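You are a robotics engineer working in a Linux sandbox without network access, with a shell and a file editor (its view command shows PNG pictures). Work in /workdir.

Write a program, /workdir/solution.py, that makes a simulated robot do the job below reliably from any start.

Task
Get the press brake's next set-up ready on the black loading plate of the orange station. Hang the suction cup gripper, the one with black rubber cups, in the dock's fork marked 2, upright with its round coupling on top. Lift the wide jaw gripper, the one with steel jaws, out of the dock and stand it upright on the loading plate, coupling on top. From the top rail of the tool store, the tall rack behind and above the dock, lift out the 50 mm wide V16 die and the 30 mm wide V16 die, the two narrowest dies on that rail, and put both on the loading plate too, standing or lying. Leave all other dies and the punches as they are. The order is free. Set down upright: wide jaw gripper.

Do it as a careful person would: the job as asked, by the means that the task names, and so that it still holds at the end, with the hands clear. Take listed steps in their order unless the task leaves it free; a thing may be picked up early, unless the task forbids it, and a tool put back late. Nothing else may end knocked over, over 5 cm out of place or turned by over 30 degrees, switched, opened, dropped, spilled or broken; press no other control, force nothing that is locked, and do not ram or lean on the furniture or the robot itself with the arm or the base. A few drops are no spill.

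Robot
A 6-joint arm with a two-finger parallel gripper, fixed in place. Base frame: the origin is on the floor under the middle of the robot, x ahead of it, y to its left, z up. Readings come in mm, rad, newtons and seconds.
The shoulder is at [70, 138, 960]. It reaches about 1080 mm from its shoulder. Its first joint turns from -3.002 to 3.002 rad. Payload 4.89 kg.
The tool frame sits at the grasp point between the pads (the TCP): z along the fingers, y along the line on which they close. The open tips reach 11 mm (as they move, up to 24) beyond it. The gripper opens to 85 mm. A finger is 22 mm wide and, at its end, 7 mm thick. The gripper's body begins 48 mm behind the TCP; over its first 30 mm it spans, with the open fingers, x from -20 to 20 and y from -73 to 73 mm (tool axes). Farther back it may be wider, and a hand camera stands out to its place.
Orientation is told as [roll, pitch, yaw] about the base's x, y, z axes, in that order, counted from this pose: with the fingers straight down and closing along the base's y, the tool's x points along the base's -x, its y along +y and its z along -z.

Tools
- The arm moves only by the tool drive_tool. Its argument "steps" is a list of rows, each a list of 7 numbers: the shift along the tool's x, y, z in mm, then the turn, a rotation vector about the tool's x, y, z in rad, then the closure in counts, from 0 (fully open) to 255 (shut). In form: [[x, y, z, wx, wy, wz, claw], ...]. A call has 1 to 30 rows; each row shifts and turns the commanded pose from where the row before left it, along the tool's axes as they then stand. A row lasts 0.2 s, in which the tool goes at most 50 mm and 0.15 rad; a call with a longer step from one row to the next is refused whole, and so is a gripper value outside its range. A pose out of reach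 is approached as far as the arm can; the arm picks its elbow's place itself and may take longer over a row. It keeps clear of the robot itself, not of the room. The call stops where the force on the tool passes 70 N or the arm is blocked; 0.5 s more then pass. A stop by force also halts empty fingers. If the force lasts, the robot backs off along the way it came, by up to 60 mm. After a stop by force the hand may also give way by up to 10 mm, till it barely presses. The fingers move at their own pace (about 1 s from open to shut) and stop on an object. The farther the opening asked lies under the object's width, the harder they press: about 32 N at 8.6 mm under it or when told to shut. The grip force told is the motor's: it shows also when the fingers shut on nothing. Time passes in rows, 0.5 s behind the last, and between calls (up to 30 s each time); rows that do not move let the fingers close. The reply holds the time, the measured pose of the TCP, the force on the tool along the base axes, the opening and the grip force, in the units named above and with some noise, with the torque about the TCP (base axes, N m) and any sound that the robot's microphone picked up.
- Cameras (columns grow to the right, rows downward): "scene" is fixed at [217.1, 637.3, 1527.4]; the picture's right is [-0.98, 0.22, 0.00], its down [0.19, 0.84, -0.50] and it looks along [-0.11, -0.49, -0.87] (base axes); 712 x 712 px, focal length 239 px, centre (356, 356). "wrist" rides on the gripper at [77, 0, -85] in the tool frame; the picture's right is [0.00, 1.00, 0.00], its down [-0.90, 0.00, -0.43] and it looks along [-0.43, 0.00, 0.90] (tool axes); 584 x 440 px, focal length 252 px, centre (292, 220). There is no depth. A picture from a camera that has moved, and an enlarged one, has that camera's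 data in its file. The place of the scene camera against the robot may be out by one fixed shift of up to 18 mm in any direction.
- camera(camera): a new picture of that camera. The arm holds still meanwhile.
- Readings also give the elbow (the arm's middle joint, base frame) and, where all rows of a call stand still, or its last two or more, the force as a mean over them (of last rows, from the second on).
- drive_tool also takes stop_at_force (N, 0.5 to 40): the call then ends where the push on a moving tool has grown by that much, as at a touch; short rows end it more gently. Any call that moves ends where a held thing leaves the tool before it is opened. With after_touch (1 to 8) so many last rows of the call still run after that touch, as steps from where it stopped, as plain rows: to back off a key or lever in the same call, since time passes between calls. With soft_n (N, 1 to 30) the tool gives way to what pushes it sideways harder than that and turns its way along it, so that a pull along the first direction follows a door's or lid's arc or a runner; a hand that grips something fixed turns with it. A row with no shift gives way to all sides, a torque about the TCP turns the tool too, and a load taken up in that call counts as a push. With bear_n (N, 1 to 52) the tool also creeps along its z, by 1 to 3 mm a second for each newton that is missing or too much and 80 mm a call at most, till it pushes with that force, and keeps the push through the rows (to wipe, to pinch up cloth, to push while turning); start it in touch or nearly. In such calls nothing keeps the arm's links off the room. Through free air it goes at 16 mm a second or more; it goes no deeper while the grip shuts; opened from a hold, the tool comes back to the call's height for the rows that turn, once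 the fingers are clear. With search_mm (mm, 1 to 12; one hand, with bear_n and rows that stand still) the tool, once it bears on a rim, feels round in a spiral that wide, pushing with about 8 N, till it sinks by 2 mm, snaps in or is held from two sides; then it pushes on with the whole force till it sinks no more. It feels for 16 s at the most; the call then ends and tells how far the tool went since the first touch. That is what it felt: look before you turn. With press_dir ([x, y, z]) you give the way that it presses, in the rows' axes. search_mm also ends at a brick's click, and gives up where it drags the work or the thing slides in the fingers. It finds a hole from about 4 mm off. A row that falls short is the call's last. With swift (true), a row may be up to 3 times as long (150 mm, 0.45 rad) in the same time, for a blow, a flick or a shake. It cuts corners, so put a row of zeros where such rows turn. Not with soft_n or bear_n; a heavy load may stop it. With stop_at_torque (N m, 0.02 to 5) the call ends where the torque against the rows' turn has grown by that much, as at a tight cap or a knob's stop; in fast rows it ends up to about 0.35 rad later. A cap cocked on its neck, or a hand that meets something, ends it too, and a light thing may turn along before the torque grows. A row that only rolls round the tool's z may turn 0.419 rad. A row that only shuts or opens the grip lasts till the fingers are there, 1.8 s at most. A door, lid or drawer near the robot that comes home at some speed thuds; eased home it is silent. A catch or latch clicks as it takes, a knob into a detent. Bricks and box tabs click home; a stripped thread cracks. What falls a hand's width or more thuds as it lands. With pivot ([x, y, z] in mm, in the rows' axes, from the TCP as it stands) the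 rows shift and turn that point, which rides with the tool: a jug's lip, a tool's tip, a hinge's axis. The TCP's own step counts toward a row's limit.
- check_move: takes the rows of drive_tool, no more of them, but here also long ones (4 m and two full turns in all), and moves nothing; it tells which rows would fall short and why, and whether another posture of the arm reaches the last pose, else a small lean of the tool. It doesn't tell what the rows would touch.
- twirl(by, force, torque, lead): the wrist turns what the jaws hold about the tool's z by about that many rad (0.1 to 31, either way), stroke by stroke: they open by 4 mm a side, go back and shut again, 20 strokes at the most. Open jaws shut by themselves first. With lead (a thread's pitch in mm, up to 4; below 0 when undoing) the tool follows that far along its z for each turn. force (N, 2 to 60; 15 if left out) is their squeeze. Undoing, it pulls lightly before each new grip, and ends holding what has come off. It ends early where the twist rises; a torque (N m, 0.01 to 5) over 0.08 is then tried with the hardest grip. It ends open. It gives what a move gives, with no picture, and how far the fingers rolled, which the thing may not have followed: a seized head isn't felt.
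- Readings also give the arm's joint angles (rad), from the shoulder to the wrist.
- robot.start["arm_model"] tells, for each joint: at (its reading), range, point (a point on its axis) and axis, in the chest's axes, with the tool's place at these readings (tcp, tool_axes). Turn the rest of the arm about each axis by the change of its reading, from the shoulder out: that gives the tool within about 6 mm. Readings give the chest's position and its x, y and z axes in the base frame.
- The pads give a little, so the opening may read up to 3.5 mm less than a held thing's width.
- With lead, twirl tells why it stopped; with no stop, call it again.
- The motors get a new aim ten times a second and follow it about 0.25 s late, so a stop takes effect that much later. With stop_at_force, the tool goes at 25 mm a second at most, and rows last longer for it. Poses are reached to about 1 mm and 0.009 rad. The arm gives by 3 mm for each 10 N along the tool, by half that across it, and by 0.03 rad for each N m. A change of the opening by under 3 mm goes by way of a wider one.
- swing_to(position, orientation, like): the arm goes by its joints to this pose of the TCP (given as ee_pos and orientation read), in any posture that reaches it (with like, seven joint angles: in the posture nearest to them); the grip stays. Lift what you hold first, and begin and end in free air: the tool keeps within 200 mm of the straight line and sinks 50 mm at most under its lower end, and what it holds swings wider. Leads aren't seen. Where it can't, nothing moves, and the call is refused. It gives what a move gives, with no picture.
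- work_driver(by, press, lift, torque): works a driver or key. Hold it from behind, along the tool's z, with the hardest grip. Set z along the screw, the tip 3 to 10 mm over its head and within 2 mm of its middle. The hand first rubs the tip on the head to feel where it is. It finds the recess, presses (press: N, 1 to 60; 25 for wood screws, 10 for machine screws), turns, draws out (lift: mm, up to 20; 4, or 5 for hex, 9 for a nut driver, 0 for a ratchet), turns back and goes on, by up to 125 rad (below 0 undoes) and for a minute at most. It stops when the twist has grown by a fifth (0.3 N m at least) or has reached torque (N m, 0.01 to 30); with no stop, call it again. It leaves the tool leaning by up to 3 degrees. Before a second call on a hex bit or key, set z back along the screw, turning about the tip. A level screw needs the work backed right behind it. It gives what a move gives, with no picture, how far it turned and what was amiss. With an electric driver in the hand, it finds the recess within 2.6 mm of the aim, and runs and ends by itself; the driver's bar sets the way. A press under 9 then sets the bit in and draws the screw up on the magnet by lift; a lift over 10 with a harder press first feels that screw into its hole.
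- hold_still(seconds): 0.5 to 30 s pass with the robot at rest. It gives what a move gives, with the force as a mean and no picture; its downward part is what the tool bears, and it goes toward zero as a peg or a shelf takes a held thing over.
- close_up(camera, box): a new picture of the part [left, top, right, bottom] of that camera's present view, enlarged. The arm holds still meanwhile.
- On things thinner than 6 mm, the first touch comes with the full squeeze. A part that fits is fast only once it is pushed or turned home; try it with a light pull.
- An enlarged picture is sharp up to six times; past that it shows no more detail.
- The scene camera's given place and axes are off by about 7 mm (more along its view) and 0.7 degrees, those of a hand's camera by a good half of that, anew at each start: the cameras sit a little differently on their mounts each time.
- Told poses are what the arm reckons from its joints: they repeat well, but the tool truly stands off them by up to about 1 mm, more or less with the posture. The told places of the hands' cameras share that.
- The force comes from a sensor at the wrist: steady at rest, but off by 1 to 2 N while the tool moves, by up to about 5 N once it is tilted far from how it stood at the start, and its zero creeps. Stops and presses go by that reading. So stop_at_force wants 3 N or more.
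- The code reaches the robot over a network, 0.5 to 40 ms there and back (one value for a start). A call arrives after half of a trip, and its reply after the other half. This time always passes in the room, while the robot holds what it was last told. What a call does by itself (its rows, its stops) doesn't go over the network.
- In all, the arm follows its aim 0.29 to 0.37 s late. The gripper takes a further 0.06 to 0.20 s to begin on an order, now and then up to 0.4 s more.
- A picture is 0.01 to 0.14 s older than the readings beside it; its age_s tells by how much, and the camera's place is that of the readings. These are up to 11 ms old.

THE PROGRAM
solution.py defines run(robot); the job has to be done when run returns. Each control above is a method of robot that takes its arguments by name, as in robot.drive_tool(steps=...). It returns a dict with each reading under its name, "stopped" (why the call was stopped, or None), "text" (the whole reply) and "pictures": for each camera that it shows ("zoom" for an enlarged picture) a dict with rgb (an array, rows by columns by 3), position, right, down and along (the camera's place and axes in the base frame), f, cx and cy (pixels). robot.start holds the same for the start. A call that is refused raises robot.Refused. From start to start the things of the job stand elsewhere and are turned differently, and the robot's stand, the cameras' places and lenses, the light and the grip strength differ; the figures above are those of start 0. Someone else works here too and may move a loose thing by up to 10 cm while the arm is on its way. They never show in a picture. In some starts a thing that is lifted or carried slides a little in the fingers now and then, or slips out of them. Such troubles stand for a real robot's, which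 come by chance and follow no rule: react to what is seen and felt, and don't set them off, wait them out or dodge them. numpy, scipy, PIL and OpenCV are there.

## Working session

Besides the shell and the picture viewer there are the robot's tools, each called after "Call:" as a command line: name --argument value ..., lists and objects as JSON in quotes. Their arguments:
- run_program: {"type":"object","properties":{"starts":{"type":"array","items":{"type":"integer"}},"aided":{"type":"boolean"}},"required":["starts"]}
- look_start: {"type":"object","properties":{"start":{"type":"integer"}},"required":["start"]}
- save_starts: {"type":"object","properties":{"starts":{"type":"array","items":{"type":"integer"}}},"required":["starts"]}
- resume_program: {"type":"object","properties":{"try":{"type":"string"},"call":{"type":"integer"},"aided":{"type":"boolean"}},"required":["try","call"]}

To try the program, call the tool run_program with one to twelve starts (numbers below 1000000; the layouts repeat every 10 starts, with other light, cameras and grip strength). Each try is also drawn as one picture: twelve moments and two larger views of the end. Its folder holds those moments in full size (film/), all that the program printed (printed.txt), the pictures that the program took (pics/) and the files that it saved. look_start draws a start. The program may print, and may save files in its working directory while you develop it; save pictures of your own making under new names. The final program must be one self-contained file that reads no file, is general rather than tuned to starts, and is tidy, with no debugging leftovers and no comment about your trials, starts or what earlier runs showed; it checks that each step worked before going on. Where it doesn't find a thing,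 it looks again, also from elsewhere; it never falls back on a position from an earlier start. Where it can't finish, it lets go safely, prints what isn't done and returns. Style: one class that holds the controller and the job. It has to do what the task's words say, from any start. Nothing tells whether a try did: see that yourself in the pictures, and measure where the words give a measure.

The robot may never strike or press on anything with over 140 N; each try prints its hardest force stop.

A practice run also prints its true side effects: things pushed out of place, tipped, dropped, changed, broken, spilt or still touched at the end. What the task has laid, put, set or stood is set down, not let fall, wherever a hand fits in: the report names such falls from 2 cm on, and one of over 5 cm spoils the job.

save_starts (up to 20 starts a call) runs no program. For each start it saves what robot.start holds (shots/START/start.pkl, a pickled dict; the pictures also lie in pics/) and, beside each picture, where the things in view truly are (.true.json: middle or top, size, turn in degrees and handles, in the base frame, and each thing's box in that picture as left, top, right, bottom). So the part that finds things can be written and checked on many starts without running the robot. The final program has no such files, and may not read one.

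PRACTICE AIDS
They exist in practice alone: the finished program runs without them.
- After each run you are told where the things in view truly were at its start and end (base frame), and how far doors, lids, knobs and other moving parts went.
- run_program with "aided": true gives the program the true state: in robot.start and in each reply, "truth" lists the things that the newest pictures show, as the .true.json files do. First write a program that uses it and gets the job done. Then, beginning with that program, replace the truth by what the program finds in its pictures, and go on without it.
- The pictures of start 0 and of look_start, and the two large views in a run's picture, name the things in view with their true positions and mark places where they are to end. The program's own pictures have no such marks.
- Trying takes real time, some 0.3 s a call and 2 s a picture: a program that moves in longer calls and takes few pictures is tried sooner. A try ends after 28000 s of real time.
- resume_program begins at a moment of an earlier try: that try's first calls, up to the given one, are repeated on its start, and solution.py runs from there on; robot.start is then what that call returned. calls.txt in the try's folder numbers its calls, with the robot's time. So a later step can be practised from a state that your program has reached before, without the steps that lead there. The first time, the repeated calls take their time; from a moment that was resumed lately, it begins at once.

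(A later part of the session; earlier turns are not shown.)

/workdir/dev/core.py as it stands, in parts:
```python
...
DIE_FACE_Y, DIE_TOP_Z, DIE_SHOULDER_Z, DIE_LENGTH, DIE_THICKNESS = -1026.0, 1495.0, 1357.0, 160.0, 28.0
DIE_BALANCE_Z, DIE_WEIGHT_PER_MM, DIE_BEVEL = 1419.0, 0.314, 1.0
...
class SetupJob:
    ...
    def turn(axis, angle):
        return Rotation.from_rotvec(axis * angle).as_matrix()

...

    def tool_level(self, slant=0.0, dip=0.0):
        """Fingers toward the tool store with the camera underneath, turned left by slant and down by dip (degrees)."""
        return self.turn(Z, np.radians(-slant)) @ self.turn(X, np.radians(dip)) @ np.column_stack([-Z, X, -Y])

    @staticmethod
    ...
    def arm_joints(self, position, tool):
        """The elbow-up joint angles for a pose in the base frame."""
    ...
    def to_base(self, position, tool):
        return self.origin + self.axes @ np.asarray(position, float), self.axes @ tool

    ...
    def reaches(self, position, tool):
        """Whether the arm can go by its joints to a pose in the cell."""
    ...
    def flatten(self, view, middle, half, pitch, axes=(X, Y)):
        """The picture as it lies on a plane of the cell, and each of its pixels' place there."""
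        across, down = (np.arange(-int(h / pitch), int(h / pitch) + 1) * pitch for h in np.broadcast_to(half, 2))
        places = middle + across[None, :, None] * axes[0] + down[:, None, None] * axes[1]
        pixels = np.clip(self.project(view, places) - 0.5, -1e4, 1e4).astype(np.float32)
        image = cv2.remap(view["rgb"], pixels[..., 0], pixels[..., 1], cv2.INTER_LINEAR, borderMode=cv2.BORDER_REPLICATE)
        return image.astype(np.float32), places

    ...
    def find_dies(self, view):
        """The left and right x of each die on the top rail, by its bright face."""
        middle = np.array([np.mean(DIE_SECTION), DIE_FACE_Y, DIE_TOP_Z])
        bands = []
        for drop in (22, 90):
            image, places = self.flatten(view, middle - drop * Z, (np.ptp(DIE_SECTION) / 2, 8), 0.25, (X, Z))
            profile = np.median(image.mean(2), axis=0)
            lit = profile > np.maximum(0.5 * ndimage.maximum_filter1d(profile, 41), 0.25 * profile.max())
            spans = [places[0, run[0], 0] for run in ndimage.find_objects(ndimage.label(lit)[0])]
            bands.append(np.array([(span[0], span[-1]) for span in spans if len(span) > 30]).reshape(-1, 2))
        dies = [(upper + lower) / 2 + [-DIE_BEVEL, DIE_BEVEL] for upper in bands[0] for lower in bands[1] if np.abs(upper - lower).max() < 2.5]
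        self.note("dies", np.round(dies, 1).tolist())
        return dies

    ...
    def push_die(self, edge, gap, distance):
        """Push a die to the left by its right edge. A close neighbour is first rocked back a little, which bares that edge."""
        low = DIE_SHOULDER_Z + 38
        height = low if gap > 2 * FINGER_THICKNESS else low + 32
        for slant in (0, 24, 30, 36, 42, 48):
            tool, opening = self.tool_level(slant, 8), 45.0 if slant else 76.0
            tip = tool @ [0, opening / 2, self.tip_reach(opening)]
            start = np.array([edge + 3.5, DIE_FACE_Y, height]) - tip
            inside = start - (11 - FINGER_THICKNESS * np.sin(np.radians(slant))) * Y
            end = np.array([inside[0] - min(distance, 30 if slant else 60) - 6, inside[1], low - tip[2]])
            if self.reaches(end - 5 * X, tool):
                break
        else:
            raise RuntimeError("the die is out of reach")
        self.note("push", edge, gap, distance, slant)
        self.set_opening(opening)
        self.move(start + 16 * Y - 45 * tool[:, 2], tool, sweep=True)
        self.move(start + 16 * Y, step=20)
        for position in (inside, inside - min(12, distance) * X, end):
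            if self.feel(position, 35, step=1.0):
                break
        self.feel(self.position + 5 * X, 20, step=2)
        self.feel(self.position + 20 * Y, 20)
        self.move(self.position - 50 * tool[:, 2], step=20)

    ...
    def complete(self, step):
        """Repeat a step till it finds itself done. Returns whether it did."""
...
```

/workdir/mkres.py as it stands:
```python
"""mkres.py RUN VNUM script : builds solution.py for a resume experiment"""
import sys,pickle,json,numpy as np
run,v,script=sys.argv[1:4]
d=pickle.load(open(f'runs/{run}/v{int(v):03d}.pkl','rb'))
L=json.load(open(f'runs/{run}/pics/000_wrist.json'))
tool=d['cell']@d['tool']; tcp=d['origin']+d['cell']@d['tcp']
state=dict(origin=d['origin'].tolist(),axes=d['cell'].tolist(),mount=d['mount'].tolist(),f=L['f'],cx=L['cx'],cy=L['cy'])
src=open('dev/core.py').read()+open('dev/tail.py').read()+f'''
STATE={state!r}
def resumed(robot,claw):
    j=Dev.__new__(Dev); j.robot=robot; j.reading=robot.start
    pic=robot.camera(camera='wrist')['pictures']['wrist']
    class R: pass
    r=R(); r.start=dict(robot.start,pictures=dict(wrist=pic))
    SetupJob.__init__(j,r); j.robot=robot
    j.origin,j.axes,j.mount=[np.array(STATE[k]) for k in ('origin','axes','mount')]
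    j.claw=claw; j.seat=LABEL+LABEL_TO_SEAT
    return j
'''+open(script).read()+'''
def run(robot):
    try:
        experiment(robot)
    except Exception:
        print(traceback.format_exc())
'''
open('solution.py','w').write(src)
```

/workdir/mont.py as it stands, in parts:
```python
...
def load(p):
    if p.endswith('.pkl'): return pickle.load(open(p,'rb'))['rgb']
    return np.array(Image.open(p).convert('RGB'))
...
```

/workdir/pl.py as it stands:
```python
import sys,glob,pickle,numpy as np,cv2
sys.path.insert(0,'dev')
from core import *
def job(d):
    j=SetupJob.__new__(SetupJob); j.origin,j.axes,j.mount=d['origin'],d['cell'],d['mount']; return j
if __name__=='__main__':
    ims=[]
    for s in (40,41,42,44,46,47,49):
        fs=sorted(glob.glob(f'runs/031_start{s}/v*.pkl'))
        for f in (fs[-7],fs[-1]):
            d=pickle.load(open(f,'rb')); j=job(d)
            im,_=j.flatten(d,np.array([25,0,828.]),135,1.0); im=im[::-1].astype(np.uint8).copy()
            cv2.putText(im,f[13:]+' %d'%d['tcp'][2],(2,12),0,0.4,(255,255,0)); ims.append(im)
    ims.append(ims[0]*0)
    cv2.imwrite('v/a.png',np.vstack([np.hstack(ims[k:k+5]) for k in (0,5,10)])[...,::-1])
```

```bash
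cd /workdir; awk '$1+0>120 || /^ /' runs/037_start55/log.txt | sed -n '30,200p' | cut -c1-220 | grep -v "view_from\|move/rise" | head -120
```

```text
  pic 11 wrist 302
    coupling 0.87 [ 24.2  48.  922. ]
  54.4 move/lift_from_plate                       [  24.8   47.8 1023.4] e [ 0.6 -0.2  1.4] F [ 0.1 -0.3  0.5] T [ 0.05  0.01 -0.01] w 85.1 0.0  
  55.7 rest/set_opening/grip_coupling             [  25.    47.7 1023.5] e [ 0.8 -0.3  1.5] F [-0.3 -0.4  0.2] T [ 0.06 -0.06  0.  ] w 85.1 0.0  
  57.4 move/grip_coupling                         [ 25.1  47.7 982.9] e [ 0.9 -0.3  0.9] F [-0.3 -0.4  0.2] T [ 0.07 -0.07  0.01] w 85.1 0.1  
  pic 12 wrist 565
    coupling 0.86 [ 24.2  48.  922. ]
  59.2 move/grip_coupling                         [ 25.2  47.6 958.2] e [ 1.  -0.4  1.2] F [-0.  -0.7  0.2] T [ 0.11 -0.01  0.  ] w 85.1 0.2  
  61.5 feel/grip_coupling/lift_from_plate         [ 25.   47.6 918.7] e [ 0.8 -0.4  1.2] F [-0.5  0.1  0.2] T [-0.   -0.08  0.01] w 85.1 0.2  
  63.4 rest/set_opening/grip                      [ 24.3  47.9 919.3] e [ 0.1 -0.1  1.8] F [-2.8  0.5  0.8] T [ 0.06 -0.01 -0.02] w 66.3 39.5  
  65.3 feel/lift_from_plate/hang_suction_gripper  [ 24.8  47.1 945. ] e [ 0.5 -0.8  0.7] F [-0.3 -0.3 -8.5] T [ 0.04 -0.05 -0.01] w 66.3 39.5  
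  68.4 move/put_in_fork                           [   6.7 -130.1  945.9] e [-0.3 -0.1  0.9] F [ 0.2  0.4 -8.5] T [-0.07  0.03  0.  ] w 66.3 39.3  
  76.2 move/put_in_fork                           [-306.7 -596.8  945. ] e [-0.6  1.   0. ] F [-0.3 -0.1 -8.4] T [ 0.03 -0.03  0.  ] w 66.3 39.5  
  79.0 move/put_in_fork                           [-307.2 -596.7  810.5] e [-1.   1.   0.5] F [ 0.1 -0.1 -8.1] T [0.02 0.01 0.  ] w 66.3 39.3  
  pic 13 wrist 532
    coupling 0.67 [-304.68 -597.21  811.49]
    held offset [ 2.5 -0.5  1. ]
  81.0 move/put_in_fork                           [-309.9 -610.8  794.8] e [-1.3  1.4 -0.2] F [-0.2  0.2 -8.3] T [-0.04 -0.01 -0.01] w 66.3 39.4  
  84.5 feel/put_in_fork/hang_suction_gripper      [-310.2 -676.5  795. ] e [-1.5  1.8 -0. ] F [-0.4  0.  -8.9] T [-0.02 -0.05  0.  ] w 66.3 39.8  
  85.5 feel/set_down/put_in_fork                  [-310.3 -676.6  793.1] e [-1.7  1.6  0.1] F [-0.3  0.  -8.6] T [ 0.01 -0.04  0.  ] w 66.3 40.1  
  88.0 feel/set_down/put_in_fork                  [-310.8 -676.5  787.4] e [0. 0. 0.] F [ 0.3  0.1 -8.1] T [-0.01 -0.02  0.02] w 66.3 39.6 stopped in row 10: the force on the tool changed by as much as was asked; the com
    set down [-2.15  1.72 -1.61]
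  89.7 rest/set_opening/put_in_fork               [-310.7 -676.6  787.4] e [ 0.1 -0.1  0. ] F [-0.4  0.3 -0.3] T [-0.05 -0.08  0.02] w 75.6 0.1  
  93.3 move/shift_in_fork                         [-305.9 -678.7  890.2] e [0.2 0.  0.2] F [-0.4 -0.2 -0.3] T [ 0.03 -0.06 -0.03] w 75.6 0.2  
  95.3 rest/set_opening/grip_coupling             [-305.8 -678.7  890.1] e [0.3 0.1 0.1] F [-0.3 -0.3 -0.5] T [ 0.04 -0.04 -0.03] w 76.4 0.0  
  97.0 move/grip_coupling                         [-305.7 -679.1  849.7] e [ 0.4 -0.3 -0.3] F [-0.1 -0.3  0.1] T [ 0.04 -0.03  0.01] w 76.4 0.1  
  pic 14 wrist 769
    coupling 0.87 [-310.13 -676.75  790.  ]
  98.8 move/grip_coupling                         [-309.9 -677.1  825.1] e [ 0.2 -0.3  0.1] F [-0.1 -0.5  0.7] T [ 0.08 -0.03 -0.01] w 76.4 0.0  
 100.7 feel/grip_coupling/shift_in_fork           [-309.4 -677.   796.9] e [ 0.7 -0.3 -0.6] F [-0.1 -0.4 -0.1] T [ 0.06 -0.    0.  ] w 76.4 0.0  
 102.4 rest/set_opening/grip                      [-309.5 -677.   797. ] e [ 0.6 -0.2 -0.5] F [-0.  -1.8  0. ] T [0.11 0.02 0.04] w 66.3 40.2  
 103.7 feel/shift_in_fork/hang_suction_gripper    [-309.4 -676.3  799.3] e [ 0.7  0.4 -3.2] F [ 0.5 -0.5 -8.5] T [ 0.06 -0.01 -0.01] w 66.3 40.1  
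 106.2 feel/shift_in_fork/hang_suction_gripper    [-305.7 -692.7  801.1] e [ 0.4  0.1 -1.4] F [ 0.2 -0.1 -7.7] T [0.01 0.02 0.  ] w 66.3 40.4  
 107.1 feel/set_down/shift_in_fork                [-305.8 -692.7  800.6] e [ 0.3  0.  -0.9] F [ 0.1 -0.1 -8.2] T [0.02 0.02 0.  ] w 66.3 40.0  
 109.1 feel/set_down/shift_in_fork                [-306.1 -692.8  797.7] e [0. 0. 0.] F [-0.2  0.2 -8. ] T [-0.01 -0.06  0.02] w 66.3 39.9 stopped in row 7: the force on the tool changed by as much as was asked; the comm
    set down [-0.02 -0.05  0.24]
 110.6 rest/set_opening/shift_in_fork             [-306.1 -692.9  797.9] e [ 0.1 -0.1  0.2] F [-0.  -0.3 -0.3] T [ 0.05 -0.01  0.  ] w 77.1 0.1  
  pic 15 wrist 820
    coupling 0.88 [-306.13 -693.25  790.  ]
  pic 16 wrist 394
    lying 30.0 0.53 (array([  64. , -103.5,  828. ]), 0)
    lying 50.0 0.55 (array([118., -39., 828.]), 90)
  pic 17 wrist 326
    lying 30.0 0.37 (array([107.5,  16.5, 828. ]), 88)
    lying 50.0 0.39 (array([119.5,   6. , 828. ]), 92)
 139.1 move/go_to_rack_hub                        [-251.7 -659.9 1249.7] e [-1.7  0.1 -0.3] F [-0.3  0.1 -0.1] T [-0.01 -0.03  0.  ] w 77.1 0.1  
 143.6 move/survey_rail                           [-387.1 -899.6 1458.1] e [-2.1  0.4 -1.9] F [-0.4  1.7  0.8] T [ 0.23 -0.12  0.28] w 77.1 0.0  
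 144.9 rest/move/survey_rail                      [-387.  -899.6 1458.1] e [-2.   0.4 -1.9] F [-0.6  1.8  0.7] T [ 0.23 -0.12  0.3 ] w 77.1 0.2  
 146.7 move/survey_rail                           [-385.1 -900.6 1460.1] e [-0.1 -0.6  0.1] F [-0.6  1.6  0.3] T [ 0.16 -0.09  0.26] w 77.1 0.0  
  pic 18 wrist 350
    dies [[-430.9, -400.8], [-380.2, -330.5]]
 148.1 rest/recover/complete                      [-385.1 -900.6 1460.1] e [-0.1 -0.6  0.1] F [-0.6  1.6  0.5] T [ 0.18 -0.1   0.26] w 77.1 0.0  
 152.6 move/go_to_rack_hub                        [-249.  -660.  1250.7] e [1.  0.  0.7] F [-0.4 -0.4  0. ] T [ 0.07 -0.06  0.01] w 77.1 0.2  
 154.3 rest/set_opening/recover                   [-249.  -660.  1250.7] e [1.  0.  0.7] F [-0.6 -0.5  0. ] T [ 0.06 -0.09  0.01] w 85.1 0.0  
  pic 19 wrist 394
    lying 30.0 0.53 (array([  64. , -103.5,  828. ]), 0)
    lying 50.0 0.57 (array([118., -39., 828.]), 90)
  pic 20 wrist 326
    lying 30.0 0.4 (array([137.5, -37.5, 828. ]), 84)
    lying 50.0 0.38 (array([119.5,   6. , 828. ]), 92)
 175.0 move/go_to_rack_hub                        [-251.6 -659.8 1249.4] e [-1.6  0.2 -0.6] F [-0.3 -0.3 -0.2] T [ 0.05 -0.04 -0.01] w 85.1 0.2  
 179.6 move/survey_rail                           [-387.1 -899.8 1458.4] e [-2.1  0.2 -1.6] F [-0.4  1.6  0. ] T [ 0.13 -0.06  0.23] w 85.1 0.0  
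 180.9 rest/move/survey_rail                      [-386.8 -899.7 1458.4] e [-1.8  0.3 -1.6] F [-0.7  1.1  0. ] T [ 0.15 -0.06  0.24] w 85.1 0.1  
 182.6 move/survey_rail                           [-385.5 -900.3 1460.1] e [-0.5 -0.3  0.1] F [-0.9  1.1  0.1] T [ 0.16 -0.07  0.27] w 85.1 0.1  
  pic 21 wrist 345
    dies [[-430.8, -400.8], [-380.2, -330.5]]
 184.0 rest/recover/complete                      [-385.6 -900.3 1460.1] e [-0.6 -0.3  0.1] F [-0.6  1.6  0.2] T [ 0.16 -0.06  0.26] w 85.1 0.1  
 188.5 move/go_to_rack_hub                        [-249.  -659.9 1250.5] e [1.  0.1 0.5] F [-0.  -0.4 -0.3] T [ 0.04 -0.   -0.01] w 85.1 0.1  
 189.9 rest/set_opening/recover                   [-249.1 -660.1 1250.5] e [ 0.9 -0.1  0.5] F [-0.2 -0.8  0.2] T [ 0.09 -0.05  0.  ] w 85.1 0.0  
  pic 22 wrist 393
    lying 30.0 0.53 (array([  64. , -103.5,  828. ]), 0)
    lying 50.0 0.55 (array([118., -39., 828.]), 90)
  pic 23 wrist 326
    lying 30.0 0.41 (array([137.5, -39. , 828. ]), 84)
    lying 50.0 0.37 (array([119.5,   6. , 828. ]), 92)
 210.7 move/go_to_rack_hub                        [-252.1 -660.8 1248.5] e [-2.1 -0.8 -1.5] F [-0.1  0.1  0. ] T [ 0.    0.   -0.01] w 85.1 0.0  
 212.0 rest/move/go_to_rack_hub                   [-251.9 -660.7 1248.4] e [-1.9 -0.7 -1.6] F [-0.4  0.1  0.2] T [-0.01 -0.04  0.  ] w 85.1 0.1  
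 213.7 move/go_to_rack_hub                        [-250.  -659.3 1250.3] e [-0.   0.7  0.3] F [-0.5 -0.1 -0.1] T [-0.   -0.08  0.01] w 85.1 0.0  
 218.3 move/survey_rail                           [-384.9 -900.  1459.3] e [ 0.1  0.  -0.7] F [-0.5  1.5  0.3] T [ 0.18 -0.06  0.24] w 85.1 0.0  
  pic 24 wrist 354
    dies [[-431.1, -401.0], [-380.5, -330.6], [-327.8, -199.8]]
    plan 50.0 29.25 63.62 20.5
    push -401.0 20.5 61.12 42
 220.5 rest/set_opening/push_die                  [-384.8 -899.9 1459.3] e [ 0.2  0.1 -0.7] F [-0.5  1.6  0.4] T [ 0.21 -0.07  0.26] w 45.2 0.1  
 222.6 move/push_die                              [-370.  -945.2 1403.9] e [ 0.2  0.8 -0.4] F [-0.7  1.3 -0.1] T [ 0.1  -0.07  0.27] w 45.2 0.1  
 224.7 move/push_die                              [-400.6 -978.3 1396.9] e [-0.5  0.8 -1.1] F [-0.8  1.3 -0.1] T [ 0.1  -0.06  0.27] w 45.2 0.1  
 230.5 feel/push_die/take_die                     [-400.9 -998.5 1397.8] e [-0.9  2.9 -0.2] F [-0.8  4.8  0.2] T [ 0.06 -0.08  0.25] w 45.2 0.0  
 233.6 feel/push_die/take_die                     [ -411.8 -1000.7  1397.6] e [ 0.2  0.8 -0.4] F [2.1 1.1 1.4] T [ 0.11 -0.08  0.29] w 45.2 1.3  
 239.3 feel/push_die/take_die                     [-434.5 -999.7 1398.1] e [1.5 1.7 0.1] F [4.1 0.8 2.6] T [ 0.08 -0.16  0.36] w 45.6 2.6  
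 240.9 feel/push_die/take_die                     [-429.2 -998.5 1397.5] e [ 0.4  1.3 -0.6] F [ 0.2  0.8 -0.3] T [ 0.16 -0.1   0.33] w 45.2 0.4  
 242.6 feel/push_die/take_die                     [-429.  -977.2 1396.7] e [ 0.1  1.3 -0.8] F [0.3 0.4 0. ] T [ 0.12 -0.06  0.09] w 45.2 0.0  
 244.7 move/push_die                              [-395.5 -939.1 1403.1] e [ 0.5  1.3 -0.6] F [-0.4  0.8  0.1] T [ 0.14 -0.09  0.18] w 45.2 0.0  
 246.9 move/survey_rail                           [-384.9 -898.2 1459.8] e [ 0.1  1.8 -0.2] F [-0.7  1.7  0.4] T [ 0.2  -0.1   0.28] w 45.2 0.1  
  pic 25 wrist 351
    dies [[-455.6, -426.2], [-380.2, -330.5], [-327.5, -199.0]]
    plan 50.0 29.25 63.5 46.0
    push -426.25 46.0 35.5 48
 248.5 rest/set_opening/push_die                  [-384.9 -898.2 1459.6] e [ 0.1  1.8 -0.4] F [-0.8  1.7  0.4] T [ 0.19 -0.11  0.29] w 45.2 0.2  
 250.6 move/push_die                              [-388.5 -948.3 1404. ] e [ 0.4  0.9 -0.3] F [-0.5  1.5  0. ] T [ 0.11 -0.07  0.27] w 45.2 0.1  
 252.8 move/push_die                              [-421.6 -977.8 1397.4] e [ 0.4  1.2 -0.6] F [-0.5  1.3  0.3] T [ 0.14 -0.1   0.26] w 45.2 0.1  
 257.9 feel/push_die/take_die                     [-423.5 -999.6 1397.6] e [-1.5  1.2 -0.4] F [-0.3  1.1  0.1] T [ 0.12 -0.06  0.22] w 45.2 0.0  
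 261.0 feel/push_die/take_die                     [-433.1 -998.9 1397.9] e [ 0.9  2.  -0.1] F [3.3 0.6 1.3] T [ 0.11 -0.1   0.28] w 45.6 1.7  
 266.5 feel/push_die/take_die                     [-456.5 -997.4 1397.8] e [ 1.5  3.5 -0.2] F [4.8 2.3 3.5] T [ 0.04 -0.15  0.37] w 45.6 2.1  
 268.0 feel/push_die/take_die                     [-452.1 -994.1 1397.7] e [-0.6  3.2 -0.1] F [-0.7  1.4  0. ] T [ 0.11 -0.09  0.29] w 45.2 0.0  
 269.7 feel/push_die/take_die                     [-452.5 -970.9 1397.3] e [-0.4  3.2 -0.4] F [-0.4  1.1 -0.4] T [ 0.06 -0.04  0.23] w 45.2 0.1  
 271.8 move/push_die                              [-416.7 -935.4 1404.2] e [-1.   2.4 -0.1] F [-0.6  1.1  0.2] T [ 0.12 -0.09  0.25] w 45.2 0.1  
 273.1 rest/move/push_die                         [-416.7 -935.5 1404.2] e [-1.   2.3 -0.1] F [-0.8  1.1 -0.2] T [ 0.1  -0.06  0.28] w 45.2 0.0  
 274.9 move/push_die                              [-415.8 -937.1 1404.3] e [-0.1  0.7  0. ] F [-0.6  1.1  0.2] T [ 0.12 -0.08  0.22] w 45.2 0.0  
 277.1 move/survey_rail                           [-384.7 -899.4 1459.7] e [ 0.3  0.6 -0.3] F [-0.2  1.5  0.9] T [ 0.25 -0.13  0.23] w 45.2 0.1  
  pic 26 wrist 352
    dies [[-380.4, -330.5], [-327.5, -199.2]]
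    plan 50.0 29.25 63.5 129.62
    push -330.5 3.0 63.5 24
 278.6 rest/set_opening/push_die                  [-384.9 -899.4 1459.8] e [ 0.1  0.6 -0.2] F [-0.4  1.3  0. ] T [ 0.13 -0.06  0.24] w 45.2 0.0  
 280.4 move/push_die                              [-320.4 -940.  1436. ] e [ 0.3  0.7 -0.3] F [-1.   1.3 -0.1] T [ 0.09 -0.09  0.28] w 45.2 0.0  
 282.6 move/push_die                              [-339.1 -981.  1429.4] e [-0.2  0.4 -0.6] F [-0.5  1.6  0.3] T [ 0.11 -0.1   0.24] w 45.2 0.0  
 288.3 feel/push_die/take_die                     [ -337.5 -1003.2  1430.6] e [1.5 2.4 0.6] F [1.6 7.2 2.6] T [-0.  -0.1  0.4] w 45.6 1.0  
 291.6 feel/push_die/take_die                     [ -344.9 -1001.7  1431.1] e [6.  3.9 1.1] F [ 9.9 11.2  2.2] T [ 0.04 -0.04  0.73] w 46.4 5.3  
 301.0 feel/push_die/take_die                     [ -372.  -1008.2  1396.6] e [ 2.9 -2.6 -1.4] F [4.7 1.9 2.7] T [ 0.15 -0.11  0.39] w 45.6 2.9  
 302.7 feel/push_die/take_die                     [ -366.2 -1011.7  1393.6] e [ 0.8 -3.5 -3. ] F [-0.6  1.8  0.4] T [ 0.13 -0.1   0.26] w 45.2 0.0  
```

View /workdir/runs/037_start55/film.png

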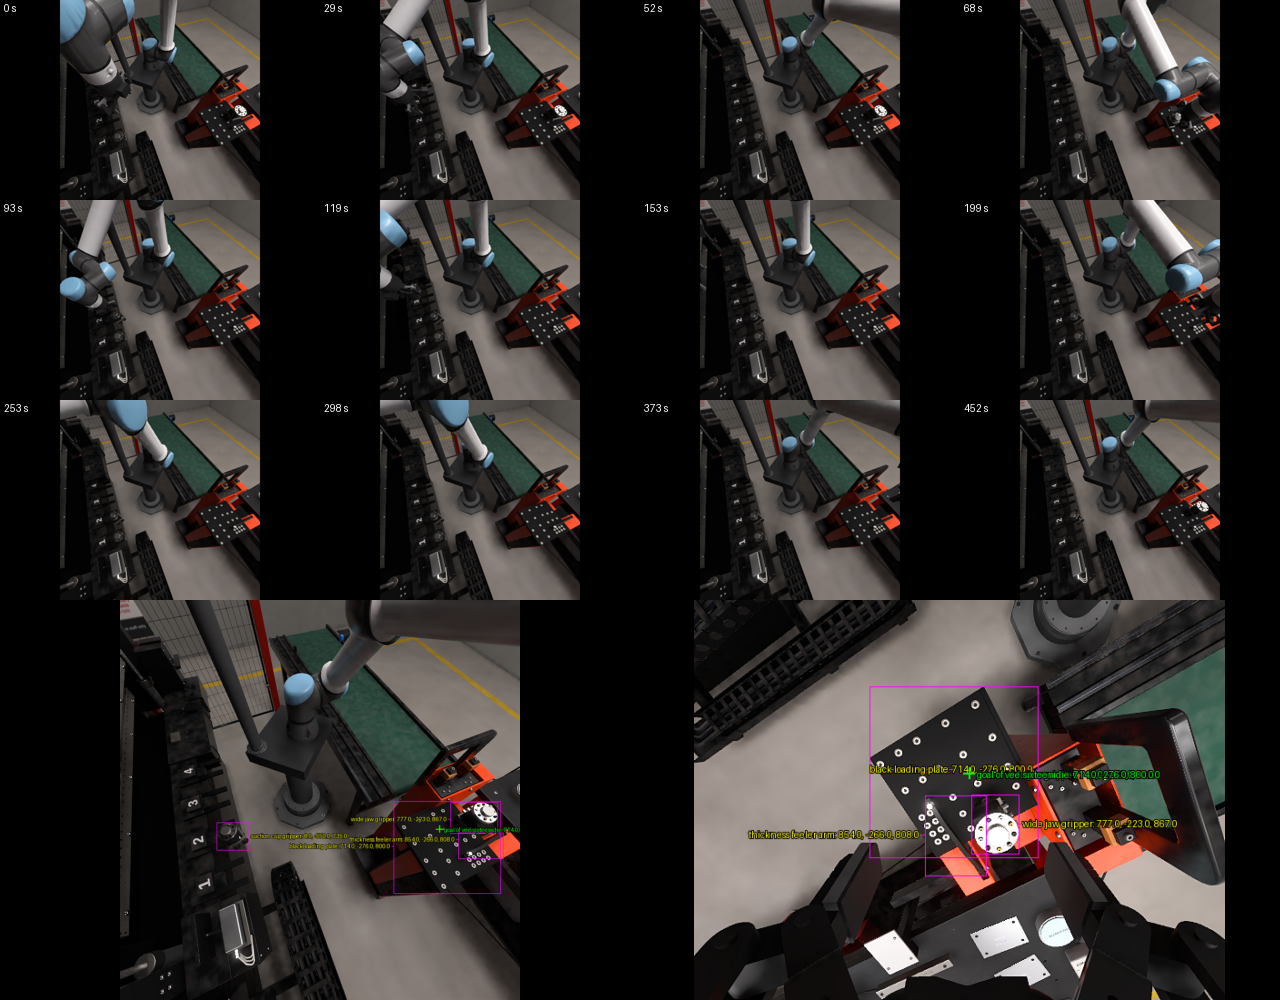

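```bash
cd /workdir; grep -n "dies \[\|plan \|push -" runs/037_start55/log.txt | tail -14; cat > t.py <<'E'
from pl import *
ims=[]
for n in sys.argv[2:]:
    d=pickle.load(open(f'runs/{sys.argv[1]}/v{int(n):03d}.pkl','rb')); j=job(d)
    im,_=j.flatten(d,np.array([-380,DIE_FACE_Y,1425.]),(190,100),0.6,(X,-Z))
    im=(255*(im/255)**0.7).astype(np.uint8).copy(); cv2.putText(im,n,(2,14),0,0.5,(255,255,0)); ims.append(im)
if len(ims)%2: ims.append(ims[0]*0)
cv2.imwrite('v/a.png',np.vstack([np.hstack(ims[k:k+2]) for k in range(0,len(ims),2)])[...,::-1])
E
cp t.py rail.py; python3 rail.py 037_start55 18 25 26 27 28 29
```

```text
133:    plan 50.0 29.25 63.62 20.5
134:    push -401.0 20.5 61.12 42
146:    dies [[-455.6, -426.2], [-380.2, -330.5], [-327.5, -199.0]]
147:    plan 50.0 29.25 63.5 46.0
148:    push -426.25 46.0 35.5 48
162:    dies [[-380.4, -330.5], [-327.5, -199.2]]
163:    plan 50.0 29.25 63.5 129.62
164:    push -330.5 3.0 63.5 24
178:    dies [[-408.8, -359.0]]
181:    dies [[-409.0, -359.0]]
184:    dies [[-408.8, -359.2]]
202:    dies [[-408.8, -359.0]]
205:    dies [[-408.8, -358.9]]
208:    dies [[-408.8, -359.1]]
```

View /workdir/v/a.png

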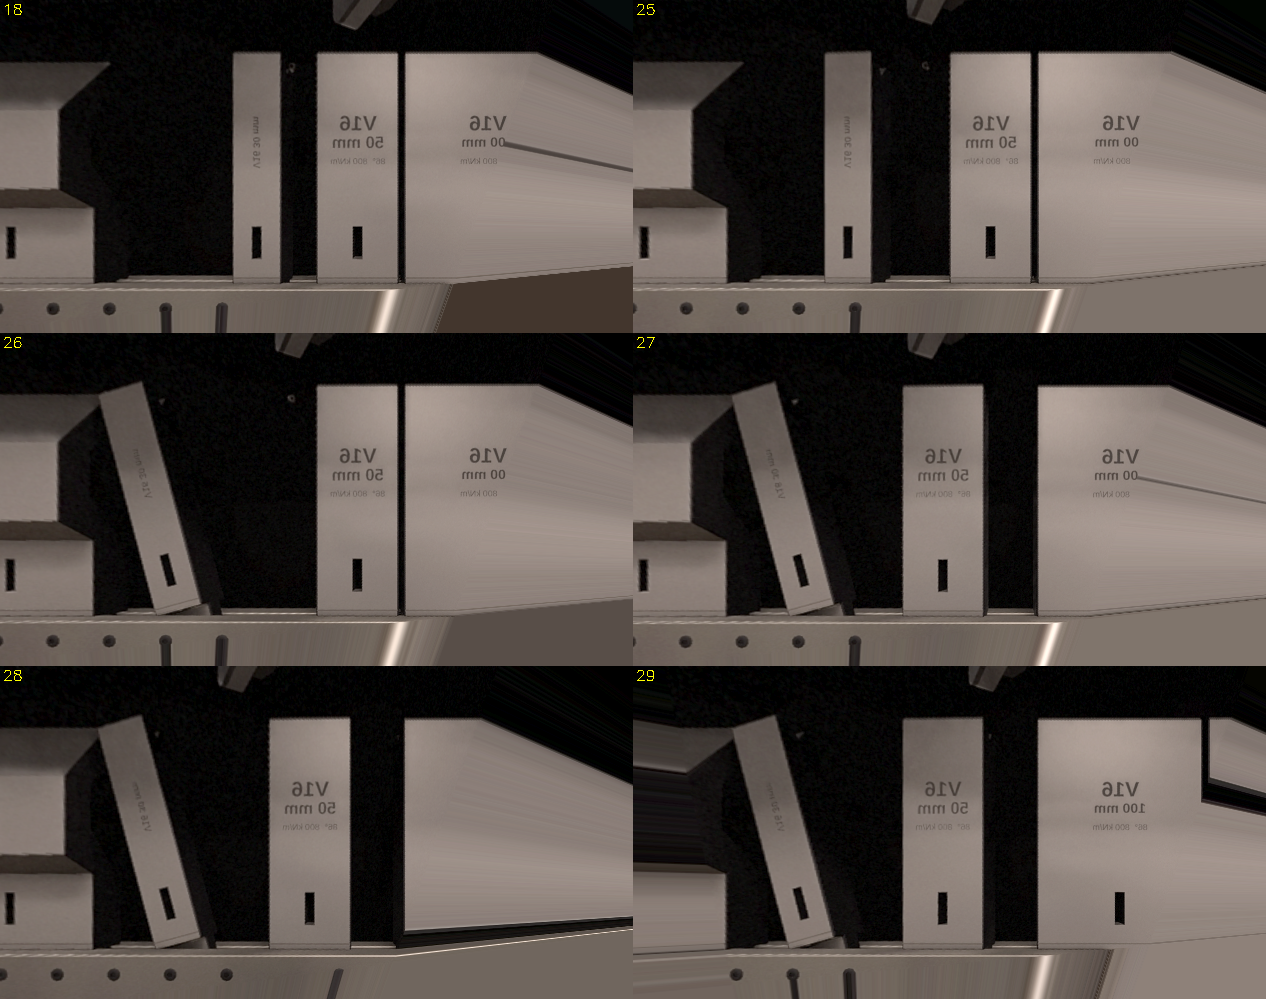

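```bash
cd /workdir; grep -n " 21[0-9]\.\| 143\.\| 146\." runs/037_start55/calls.txt; cat > dev/x1.py <<'E'
def experiment(robot):
    j=resumed(robot,30)
    for z in (1400,1419,1450):
      for dip in (-8,0,10):
        out=[]
        for x in (-340,-355,-375,-395,-416,-435,-455,-475):
            lo,hi=-2,52
            while hi-lo>2:
                s=(lo+hi)//2
                T=j.turn(X,np.radians(dip))@j.tool_level(s)
                if j.reaches([x,-1034,z],T): hi=s
                else: lo=s
            T=j.turn(X,np.radians(dip))@j.tool_level(hi)
            try: q=j.arm_joints(*j.to_base([x,-1034,z],T))[:2].round(2).tolist()
            except RuntimeError: q=None
            out.append((x,hi,q))
        print(z,dip,*[f'{x}:{s}{q}' for x,s,q in out])
E
python3 mkres.py 037_start55 18 dev/x1.py
```

```text
91:91 143.6 s drive_tool
93:93 146.7 s drive_tool
94:94 146.7 s close_up
95:95 146.7 s check_move
128:128 210.7 s drive_tool
129:129 212.0 s drive_tool
130:130 213.7 s drive_tool
131:131 213.7 s check_move
132:132 213.8 s check_move
133:133 218.3 s drive_tool
134:134 218.3 s close_up
135:135 218.4 s check_move
136:136 218.4 s check_move
137:137 218.4 s check_move
138:138 218.5 s check_move
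139:139 218.5 s check_move
140:140 218.5 s check_move
141:141 218.6 s check_move
142:142 218.6 s check_move
```

Call:
resume_program --try "037_start55" --call 93

```text
start 55: the program ran to its end; ended at 158 s after 361 calls; force stops 0; side effects: none; picture: runs/038_start55/film.png
truly, at the start (base frame, mm): suction cup gripper middle [766.0, -258.0, 867.0], turned 123.0 degrees; second gripper fork top [8.0, -549.0, 668.0], turned 135.0 degrees; wide jaw gripper middle [115.0, -655.0, 735.0], turned 135.0 degrees; black loading plate top [714.0, -276.0, 800.0], turned 135.0 degrees
truly, at the end (base frame, mm): suction cup gripper middle [8.0, -550.0, 735.0], turned 63.0 degrees; wide jaw gripper middle [115.0, -655.0, 735.0], turned 135.0 degrees; black loading plate top [714.0, -276.0, 800.0], turned 135.0 degrees; vee-sixteen die middle [-273.0, -760.0, 1415.0], turned 135.0 degrees; vee-sixteen die middle [-315.0, -717.0, 1415.0], turned 135.0 degrees; vee-sixteen die middle [-218.0, -815.0, 1415.0], turned 135.0 degrees; gooseneck punch middle [-412.0, -605.0, 1415.0], turned 135.0 degrees; gooseneck punch middle [-484.0, -533.0, 1415.0], turned 135.0 degrees; gooseneck punch middle [-539.0, -478.0, 1415.0], turned 135.0 degrees; gooseneck punch middle [-564.0, -453.0, 1415.0], turned 135.0 degrees; tool lift middle [-410.0, -491.0, 1129.0], slid to -0.0 (shut 0.0, open 420.0); gooseneck punch middle [-582.0, -435.0, 1415.0], turned 135.0 degrees
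truly, parts that move: thickness feeler arm turns from 0 (shut) to 40 (open) degrees: -0 at the start, -0 to -0 on the way, -0 at the end; tool lift slides from 0 (shut) to 420 (open) mm: -0 at the start, -0 to -0 on the way, -0 at the end
1400 -8 -340:9[-1.98, 0.63] -355:12[-1.98, 0.63] -375:18[-1.98, 0.66] -395:21[-1.99, 0.65] -416:26[-2.0, 0.67] -435:31[-2.01, 0.7] -455:34[-2.02, 0.7] -475:39[-2.03, 0.73]
1400 0 -340:11[-1.96, 0.59] -355:14[-1.97, 0.59] -375:19[-1.97, 0.61] -395:25[-1.97, 0.64] -416:29[-1.98, 0.65] -435:34[-1.99, 0.67] -455:38[-2.01, 0.69] -475:43[-2.02, 0.72]
1400 10 -340:12[-1.96, 0.55] -355:16[-1.96, 0.56] -375:21[-1.96, 0.57] -395:26[-1.97, 0.59] -416:32[-1.97, 0.62] -435:38[-1.98, 0.65] -455:43[-1.99, 0.68] -475:48[-2.01, 0.71]
1419 -8 -340:9[-1.98, 0.63] -355:12[-1.98, 0.63] -375:18[-1.98, 0.65] -395:21[-1.99, 0.65] -416:26[-2.0, 0.67] -435:31[-2.01, 0.7] -455:34[-2.02, 0.7] -475:39[-2.03, 0.74]
1419 0 -340:11[-1.96, 0.59] -355:14[-1.97, 0.59] -375:19[-1.97, 0.61] -395:25[-1.97, 0.64] -416:29[-1.98, 0.65] -435:34[-1.99, 0.67] -455:38[-2.01, 0.69] -475:43[-2.02, 0.72]
1419 10 -340:12[-1.96, 0.56] -355:16[-1.96, 0.57] -375:21[-1.96, 0.58] -395:26[-1.97, 0.6] -416:31[-1.98, 0.61] -435:36[-1.99, 0.64] -455:41[-2.0, 0.66] -475:46[-2.01, 0.69]
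1450 -8 -340:9[-1.98, 0.62] -355:12[-1.98, 0.63] -375:18[-1.98, 0.65] -395:21[-1.99, 0.65] -416:26[-2.0, 0.67] -435:31[-2.01, 0.71] -455:34[-2.02, 0.71] -475:38[-2.04, 0.73]
1450 0 -340:11[-1.96, 0.59] -355:14[-1.97, 0.6] -375:18[-1.98, 0.6] -395:23[-1.98, 0.62] -416:28[-1.99, 0.64] -435:34[-1.99, 0.69] -455:38[-2.01, 0.7] -475:41[-2.03, 0.71]
1450 10 -340:12[-1.96, 0.57] -355:16[-1.96, 0.58] -375:21[-1.96, 0.6] -395:25[-1.97, 0.6] -416:31[-1.98, 0.63] -435:36[-1.99, 0.66] -455:41[-2.0, 0.69] -475:45[-2.01, 0.7]
```

```bash
cd /workdir; python3 - <<'E'
s=open('dev/core.py').read()
s=s.replace('''    def tool_level(self, slant=0.0, dip=0.0):
        """Fingers toward the tool store with the camera underneath, turned left by slant and down by dip (degrees)."""
        return self.turn(Z, np.radians(-slant)) @ self.turn(X, np.radians(dip)) @ np.column_stack([-Z, X, -Y])
''','''    def tool_level(self, slant=0.0, dip=0.0):
        """Fingers toward the tool store with the camera underneath, turned left by slant and down by dip (degrees)."""
        return self.turn(X, np.radians(dip)) @ self.turn(Z, np.radians(-slant)) @ np.column_stack([-Z, X, -Y])
''')
s=s.replace('''        dies = [(upper + lower) / 2 + [-DIE_BEVEL, DIE_BEVEL] for upper in bands[0] for lower in bands[1] if np.abs(upper - lower).max() < 2.5]
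''','''        dies = [(upper + lower) / 2 + [-DIE_BEVEL, DIE_BEVEL] for upper in bands[0] for lower in bands[1]
                if abs(upper[0] - lower[0]) < 2.5 and (abs(upper[1] - lower[1]) < 2.5 or min(np.ptp(upper), np.ptp(lower)) > 60)]
''')
s=s.replace("tool, opening = self.tool_level(slant, 8), 45.0 if slant else 76.0","tool, opening = self.tool_level(slant, 8 + slant / 12), 45.0 if slant else 76.0")
open('dev/core.py','w').write(s)
E
cat > dev/x1.py <<'E'
def experiment(robot):
    j=resumed(robot,30)
    print(j.complete(j.load_dies))
E
python3 mkres.py 037_start55 18 dev/x1.py;  grep -n " 139\." runs/037_start55/calls.txt
```

```text
88:88 139.1 s drive_tool
89:89 139.1 s check_move
90:90 139.1 s check_move
```

Call:
resume_program --try "037_start55" --call 88

```text
start 55: the program ran to its end; ended at 314 s after 131 calls; force stops 0; side effects: none; picture: runs/039_start55/film.png
truly, at the start (base frame, mm): suction cup gripper middle [766.0, -258.0, 867.0], turned 123.0 degrees; second gripper fork top [8.0, -549.0, 668.0], turned 135.0 degrees; wide jaw gripper middle [115.0, -655.0, 735.0], turned 135.0 degrees; black loading plate top [714.0, -276.0, 800.0], turned 135.0 degrees
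truly, at the end (base frame, mm): suction cup gripper middle [8.0, -550.0, 735.0], turned 63.0 degrees; wide jaw gripper middle [115.0, -655.0, 735.0], turned 135.0 degrees; black loading plate top [714.0, -276.0, 800.0], turned 135.0 degrees; vee-sixteen die middle [-273.0, -760.0, 1415.0], turned 135.0 degrees; vee-sixteen die middle [-336.0, -697.0, 1415.0], turned 138.0 degrees; vee-twenty die middle [-217.0, -816.0, 1151.0], turned 135.0 degrees; vee-twenty die middle [-144.0, -888.0, 1151.0], turned 135.0 degrees; vee-twenty die middle [-272.0, -761.0, 1151.0], turned 135.0 degrees; vee-twenty die middle [-297.0, -736.0, 1151.0], turned 135.0 degrees; vee-sixteen die middle [-218.0, -815.0, 1415.0], turned 135.0 degrees; vee-twenty die middle [-315.0, -718.0, 1151.0], turned 135.0 degrees
truly, parts that move: thickness feeler arm turns from 0 (shut) to 40 (open) degrees: -0 at the start, -0 to -0 on the way, -0 at the end; tool lift slides from 0 (shut) to 420 (open) mm: -0 at the start, -0 to -0 on the way, -0 at the end
Trouble: the die is out of reach.
Trouble: the die is out of reach.
Trouble: the die is out of reach.
Trouble: there is no way to get at the dies.
False
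```

```bash
cd /workdir; grep -v "view_from\|move/rise\|lying" runs/039_start55/log.txt | cut -c1-200 | head -70
```

```text
  pic 1 wrist 390
  pic 2 wrist 326
 161.0 move/go_to_rack_hub                        [-248.1 -660.1 1252. ] e [ 1.9 -0.1  2. ] F [0.1 0.2 0.2] T [-0.02  0.01 -0.01] w 75.2 0.0  
 162.3 rest/move/go_to_rack_hub                   [-248. -660. 1252.] e [2. 0. 2.] F [-0.3  0.4  0.2] T [-0.06 -0.04 -0.01] w 75.2 0.1  
 164.1 move/go_to_rack_hub                        [-249.7 -659.9 1249.5] e [ 0.3  0.1 -0.5] F [-0.4 -0.3  0. ] T [ 0.03 -0.06  0.  ] w 75.2 0.1  
 168.6 move/survey_rail                           [-383.7 -900.1 1459.8] e [ 1.3 -0.1 -0.2] F [-0.6  1.3  0.8] T [ 0.25 -0.11  0.24] w 75.2 0.1  
  pic 3 wrist 352
    dies [[-431.2, -401.0], [-380.5, -330.8], [-327.8, -199.0]]
    plan 50.0 29.25 63.5 20.5
    push -401.0 20.5 61.0 42
 170.7 rest/set_opening/push_die                  [-383.6 -900.  1459.7] e [ 1.4  0.  -0.3] F [-0.5  1.6  0.1] T [ 0.17 -0.06  0.25] w 45.2 0.0  
 172.8 move/push_die                              [-368.5 -946.9 1408.2] e [ 1.3 -0.   0.3] F [-0.5  1.2  0.3] T [ 0.16 -0.1   0.25] w 45.2 0.0  
 174.9 move/push_die                              [-398.9 -978.9 1401.9] e [1.  0.7 0.7] F [-0.3  1.   0.1] T [ 0.13 -0.06  0.2 ] w 45.2 0.1  
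 180.2 feel/push_die/take_die                     [-399.6 -999.9 1402.6] e [0.3 2.  1.4] F [-1.1  4.7  0.3] T [ 0.02 -0.05  0.29] w 45.2 0.1  
 183.5 feel/push_die/take_die                     [ -408.9 -1000.4  1402.4] e [3.  1.5 1.2] F [4.  3.  1.2] T [ 0.11 -0.11  0.34] w 45.6 1.6  
 189.0 feel/push_die/take_die                     [ -434.3 -1002.4  1402. ] e [ 1.6 -0.5  0.8] F [2.6 1.8 0.7] T [ 0.1  -0.07  0.29] w 45.6 1.5  
 190.5 feel/push_die/take_die                     [ -428.2 -1002.9  1402.1] e [ 1.1 -0.4  0.1] F [-0.6  0.8 -0.2] T [ 0.08 -0.05  0.19] w 45.2 0.1  
 192.0 feel/push_die/take_die                     [-427.4 -983.1 1402.4] e [ 0.7 -0.2  0.3] F [-0.8  0.9  0.1] T [ 0.14 -0.1   0.23] w 45.2 0.0  
 194.1 move/push_die                              [-393.3 -947.1 1410. ] e [ 0.7 -0.4  0.2] F [-0.5  0.8  0.4] T [ 0.16 -0.11  0.2 ] w 45.2 0.0  
 196.3 move/survey_rail                           [-384.2 -900.1 1459.9] e [ 0.8 -0.1 -0.1] F [-0.5  1.1  0.4] T [ 0.2  -0.1   0.22] w 45.2 0.1  
  pic 4 wrist 349
    dies [[-459.9, -430.5], [-380.1, -330.2], [-327.5, -200.1]]
    plan 50.0 29.25 63.75 50.38
 197.9 rest/recover/complete                      [-384.1 -900.2 1459.8] e [ 0.9 -0.2 -0.2] F [-0.3  1.3  0.6] T [ 0.21 -0.1   0.22] w 45.2 0.0  
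 202.5 move/go_to_rack_hub                        [-250.2 -659.9 1249.7] e [-0.2  0.1 -0.3] F [-0.4 -0.4  0.1] T [ 0.06 -0.06  0.02] w 45.2 0.1  
 204.4 rest/set_opening/recover                   [-250.2 -659.9 1249.7] e [-0.2  0.1 -0.3] F [ 0.1 -0.2  0.4] T [ 0.04 -0.01  0.  ] w 85.1 0.0  
  pic 5 wrist 394
  pic 6 wrist 326
 224.9 move/go_to_rack_hub                        [-248.6 -659.9 1251.3] e [1.4 0.1 1.3] F [-0.4  0.2  0. ] T [-0.03 -0.04 -0.01] w 85.1 0.0  
 229.5 move/survey_rail                           [-382.7 -900.  1461.9] e [2.3 0.  1.9] F [-0.9  1.9  0.6] T [ 0.23 -0.13  0.33] w 85.1 0.1  
 230.8 rest/move/survey_rail                      [-382.7 -900.1 1461.8] e [ 2.3 -0.1  1.8] F [-0.4  1.9  0.3] T [ 0.18 -0.1   0.25] w 85.1 0.0  
 232.5 move/survey_rail                           [-384.5 -900.3 1460.6] e [ 0.5 -0.3  0.6] F [-0.4  1.9  0.2] T [ 0.16 -0.09  0.27] w 85.1 0.1  
  pic 7 wrist 351
    dies [[-460.0, -430.5], [-380.2, -330.5], [-327.5, -199.0]]
    plan 50.0 29.25 63.5 50.25
 234.2 rest/recover/complete                      [-384.5 -900.3 1460.6] e [ 0.5 -0.3  0.6] F [-1.   1.6  0.5] T [ 0.18 -0.11  0.32] w 85.1 0.1  
 238.7 move/go_to_rack_hub                        [-250.4 -659.9 1249.5] e [-0.4  0.1 -0.5] F [-0.3 -0.8  0.2] T [ 0.13 -0.04 -0.01] w 85.1 0.1  
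 240.0 rest/set_opening/recover                   [-250.5 -659.9 1249.5] e [-0.5  0.1 -0.5] F [-0.7 -0.1  0.2] T [ 0.02 -0.11  0.  ] w 85.1 0.0  
  pic 8 wrist 393
  pic 9 wrist 325
 260.6 move/go_to_rack_hub                        [-247.7 -660.7 1251.6] e [ 2.3 -0.7  1.6] F [-0.8  0.1  0.1] T [-0.01 -0.09 -0.01] w 85.1 0.1  
 261.9 rest/move/go_to_rack_hub                   [-247.5 -660.5 1251.5] e [ 2.5 -0.5  1.5] F [-0.7  0.  -0.1] T [ 0.01 -0.09 -0.01] w 85.1 0.1  
 263.6 move/go_to_rack_hub                        [-250.7 -660.2 1250.1] e [-0.7 -0.2  0.1] F [0.3 0.3 0. ] T [-0.04  0.03  0.  ] w 85.1 0.0  
 268.2 move/survey_rail                           [-383.7 -900.1 1460.5] e [ 1.3 -0.1  0.5] F [0.  2.1 0.1] T [ 0.16 -0.08  0.23] w 85.1 0.1  
  pic 10 wrist 351
    dies [[-460.1, -430.8], [-380.5, -330.8], [-327.8, -199.1]]
    plan 50.0 29.25 63.5 50.25
 269.8 rest/recover/complete                      [-383.5 -900.1 1460.5] e [ 1.5 -0.1  0.5] F [-0.4  2.   0.4] T [ 0.2  -0.09  0.28] w 85.1 0.0  
 274.3 move/go_to_rack_hub                        [-249.3 -659.7 1250. ] e [ 0.7  0.3 -0. ] F [-0.4 -0.4 -0.1] T [ 0.05 -0.05 -0.03] w 85.1 0.0  
 275.6 rest/set_opening/recover                   [-249.4 -660.  1250. ] e [ 0.6  0.  -0. ] F [-0.6 -0.3 -0.2] T [ 0.03 -0.07 -0.03] w 85.1 0.0  
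  pic 11 wrist 391
  pic 12 wrist 326
 296.2 move/go_to_rack_hub                        [-248.6 -660.6 1251.7] e [ 1.4 -0.6  1.7] F [-0.1  0.4 -0.4] T [-0.07 -0.01  0.  ] w 85.1 0.1  
 297.5 rest/move/go_to_rack_hub                   [-248.5 -660.6 1251.7] e [ 1.5 -0.6  1.7] F [-0.1  0.  -0.1] T [-0.   -0.01  0.  ] w 85.1 0.2  
 299.2 move/go_to_rack_hub                        [-249.3 -659.9 1249.6] e [ 0.7  0.1 -0.4] F [-0.4 -0.2  0.3] T [ 0.04 -0.06  0.  ] w 85.1 0.1  
 303.8 move/survey_rail                           [-383.  -899.7 1460.1] e [2.  0.3 0.1] F [-0.4  1.3  0.6] T [ 0.23 -0.11  0.24] w 85.1 0.0  
 305.1 rest/move/survey_rail                      [-382.9 -899.9 1460. ] e [ 2.1  0.1 -0. ] F [-0.4  1.6  0.3] T [ 0.18 -0.09  0.24] w 85.1 0.1  
 306.8 move/survey_rail                           [-385.6 -900.1 1460. ] e [-0.6 -0.1 -0. ] F [0.3 1.3 0.8] T [ 0.24 -0.1   0.14] w 85.1 0.0  
  pic 13 wrist 349
    dies [[-460.4, -430.8], [-380.5, -330.8], [-327.8, -199.1]]
 308.3 rest/recover/complete                      [-385.6 -900.1 1460. ] e [-0.6 -0.1 -0. ] F [-0.3  1.4  0.7] T [ 0.23 -0.11  0.23] w 85.1 0.0  
 312.8 move/go_to_rack_hub                        [-251.3 -659.6 1249.9] e [-1.3  0.4 -0.1] F [-0.2 -0.2 -0.1] T [ 0.03 -0.06 -0.01] w 85.1 0.0  
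 314.1 rest/set_opening/recover                   [-251.4 -659.8 1249.8] e [-1.4  0.2 -0.2] F [ 0.1 -0.3 -0.6] T [ 0.04 -0.   -0.03] w 85.1 0.1  
```

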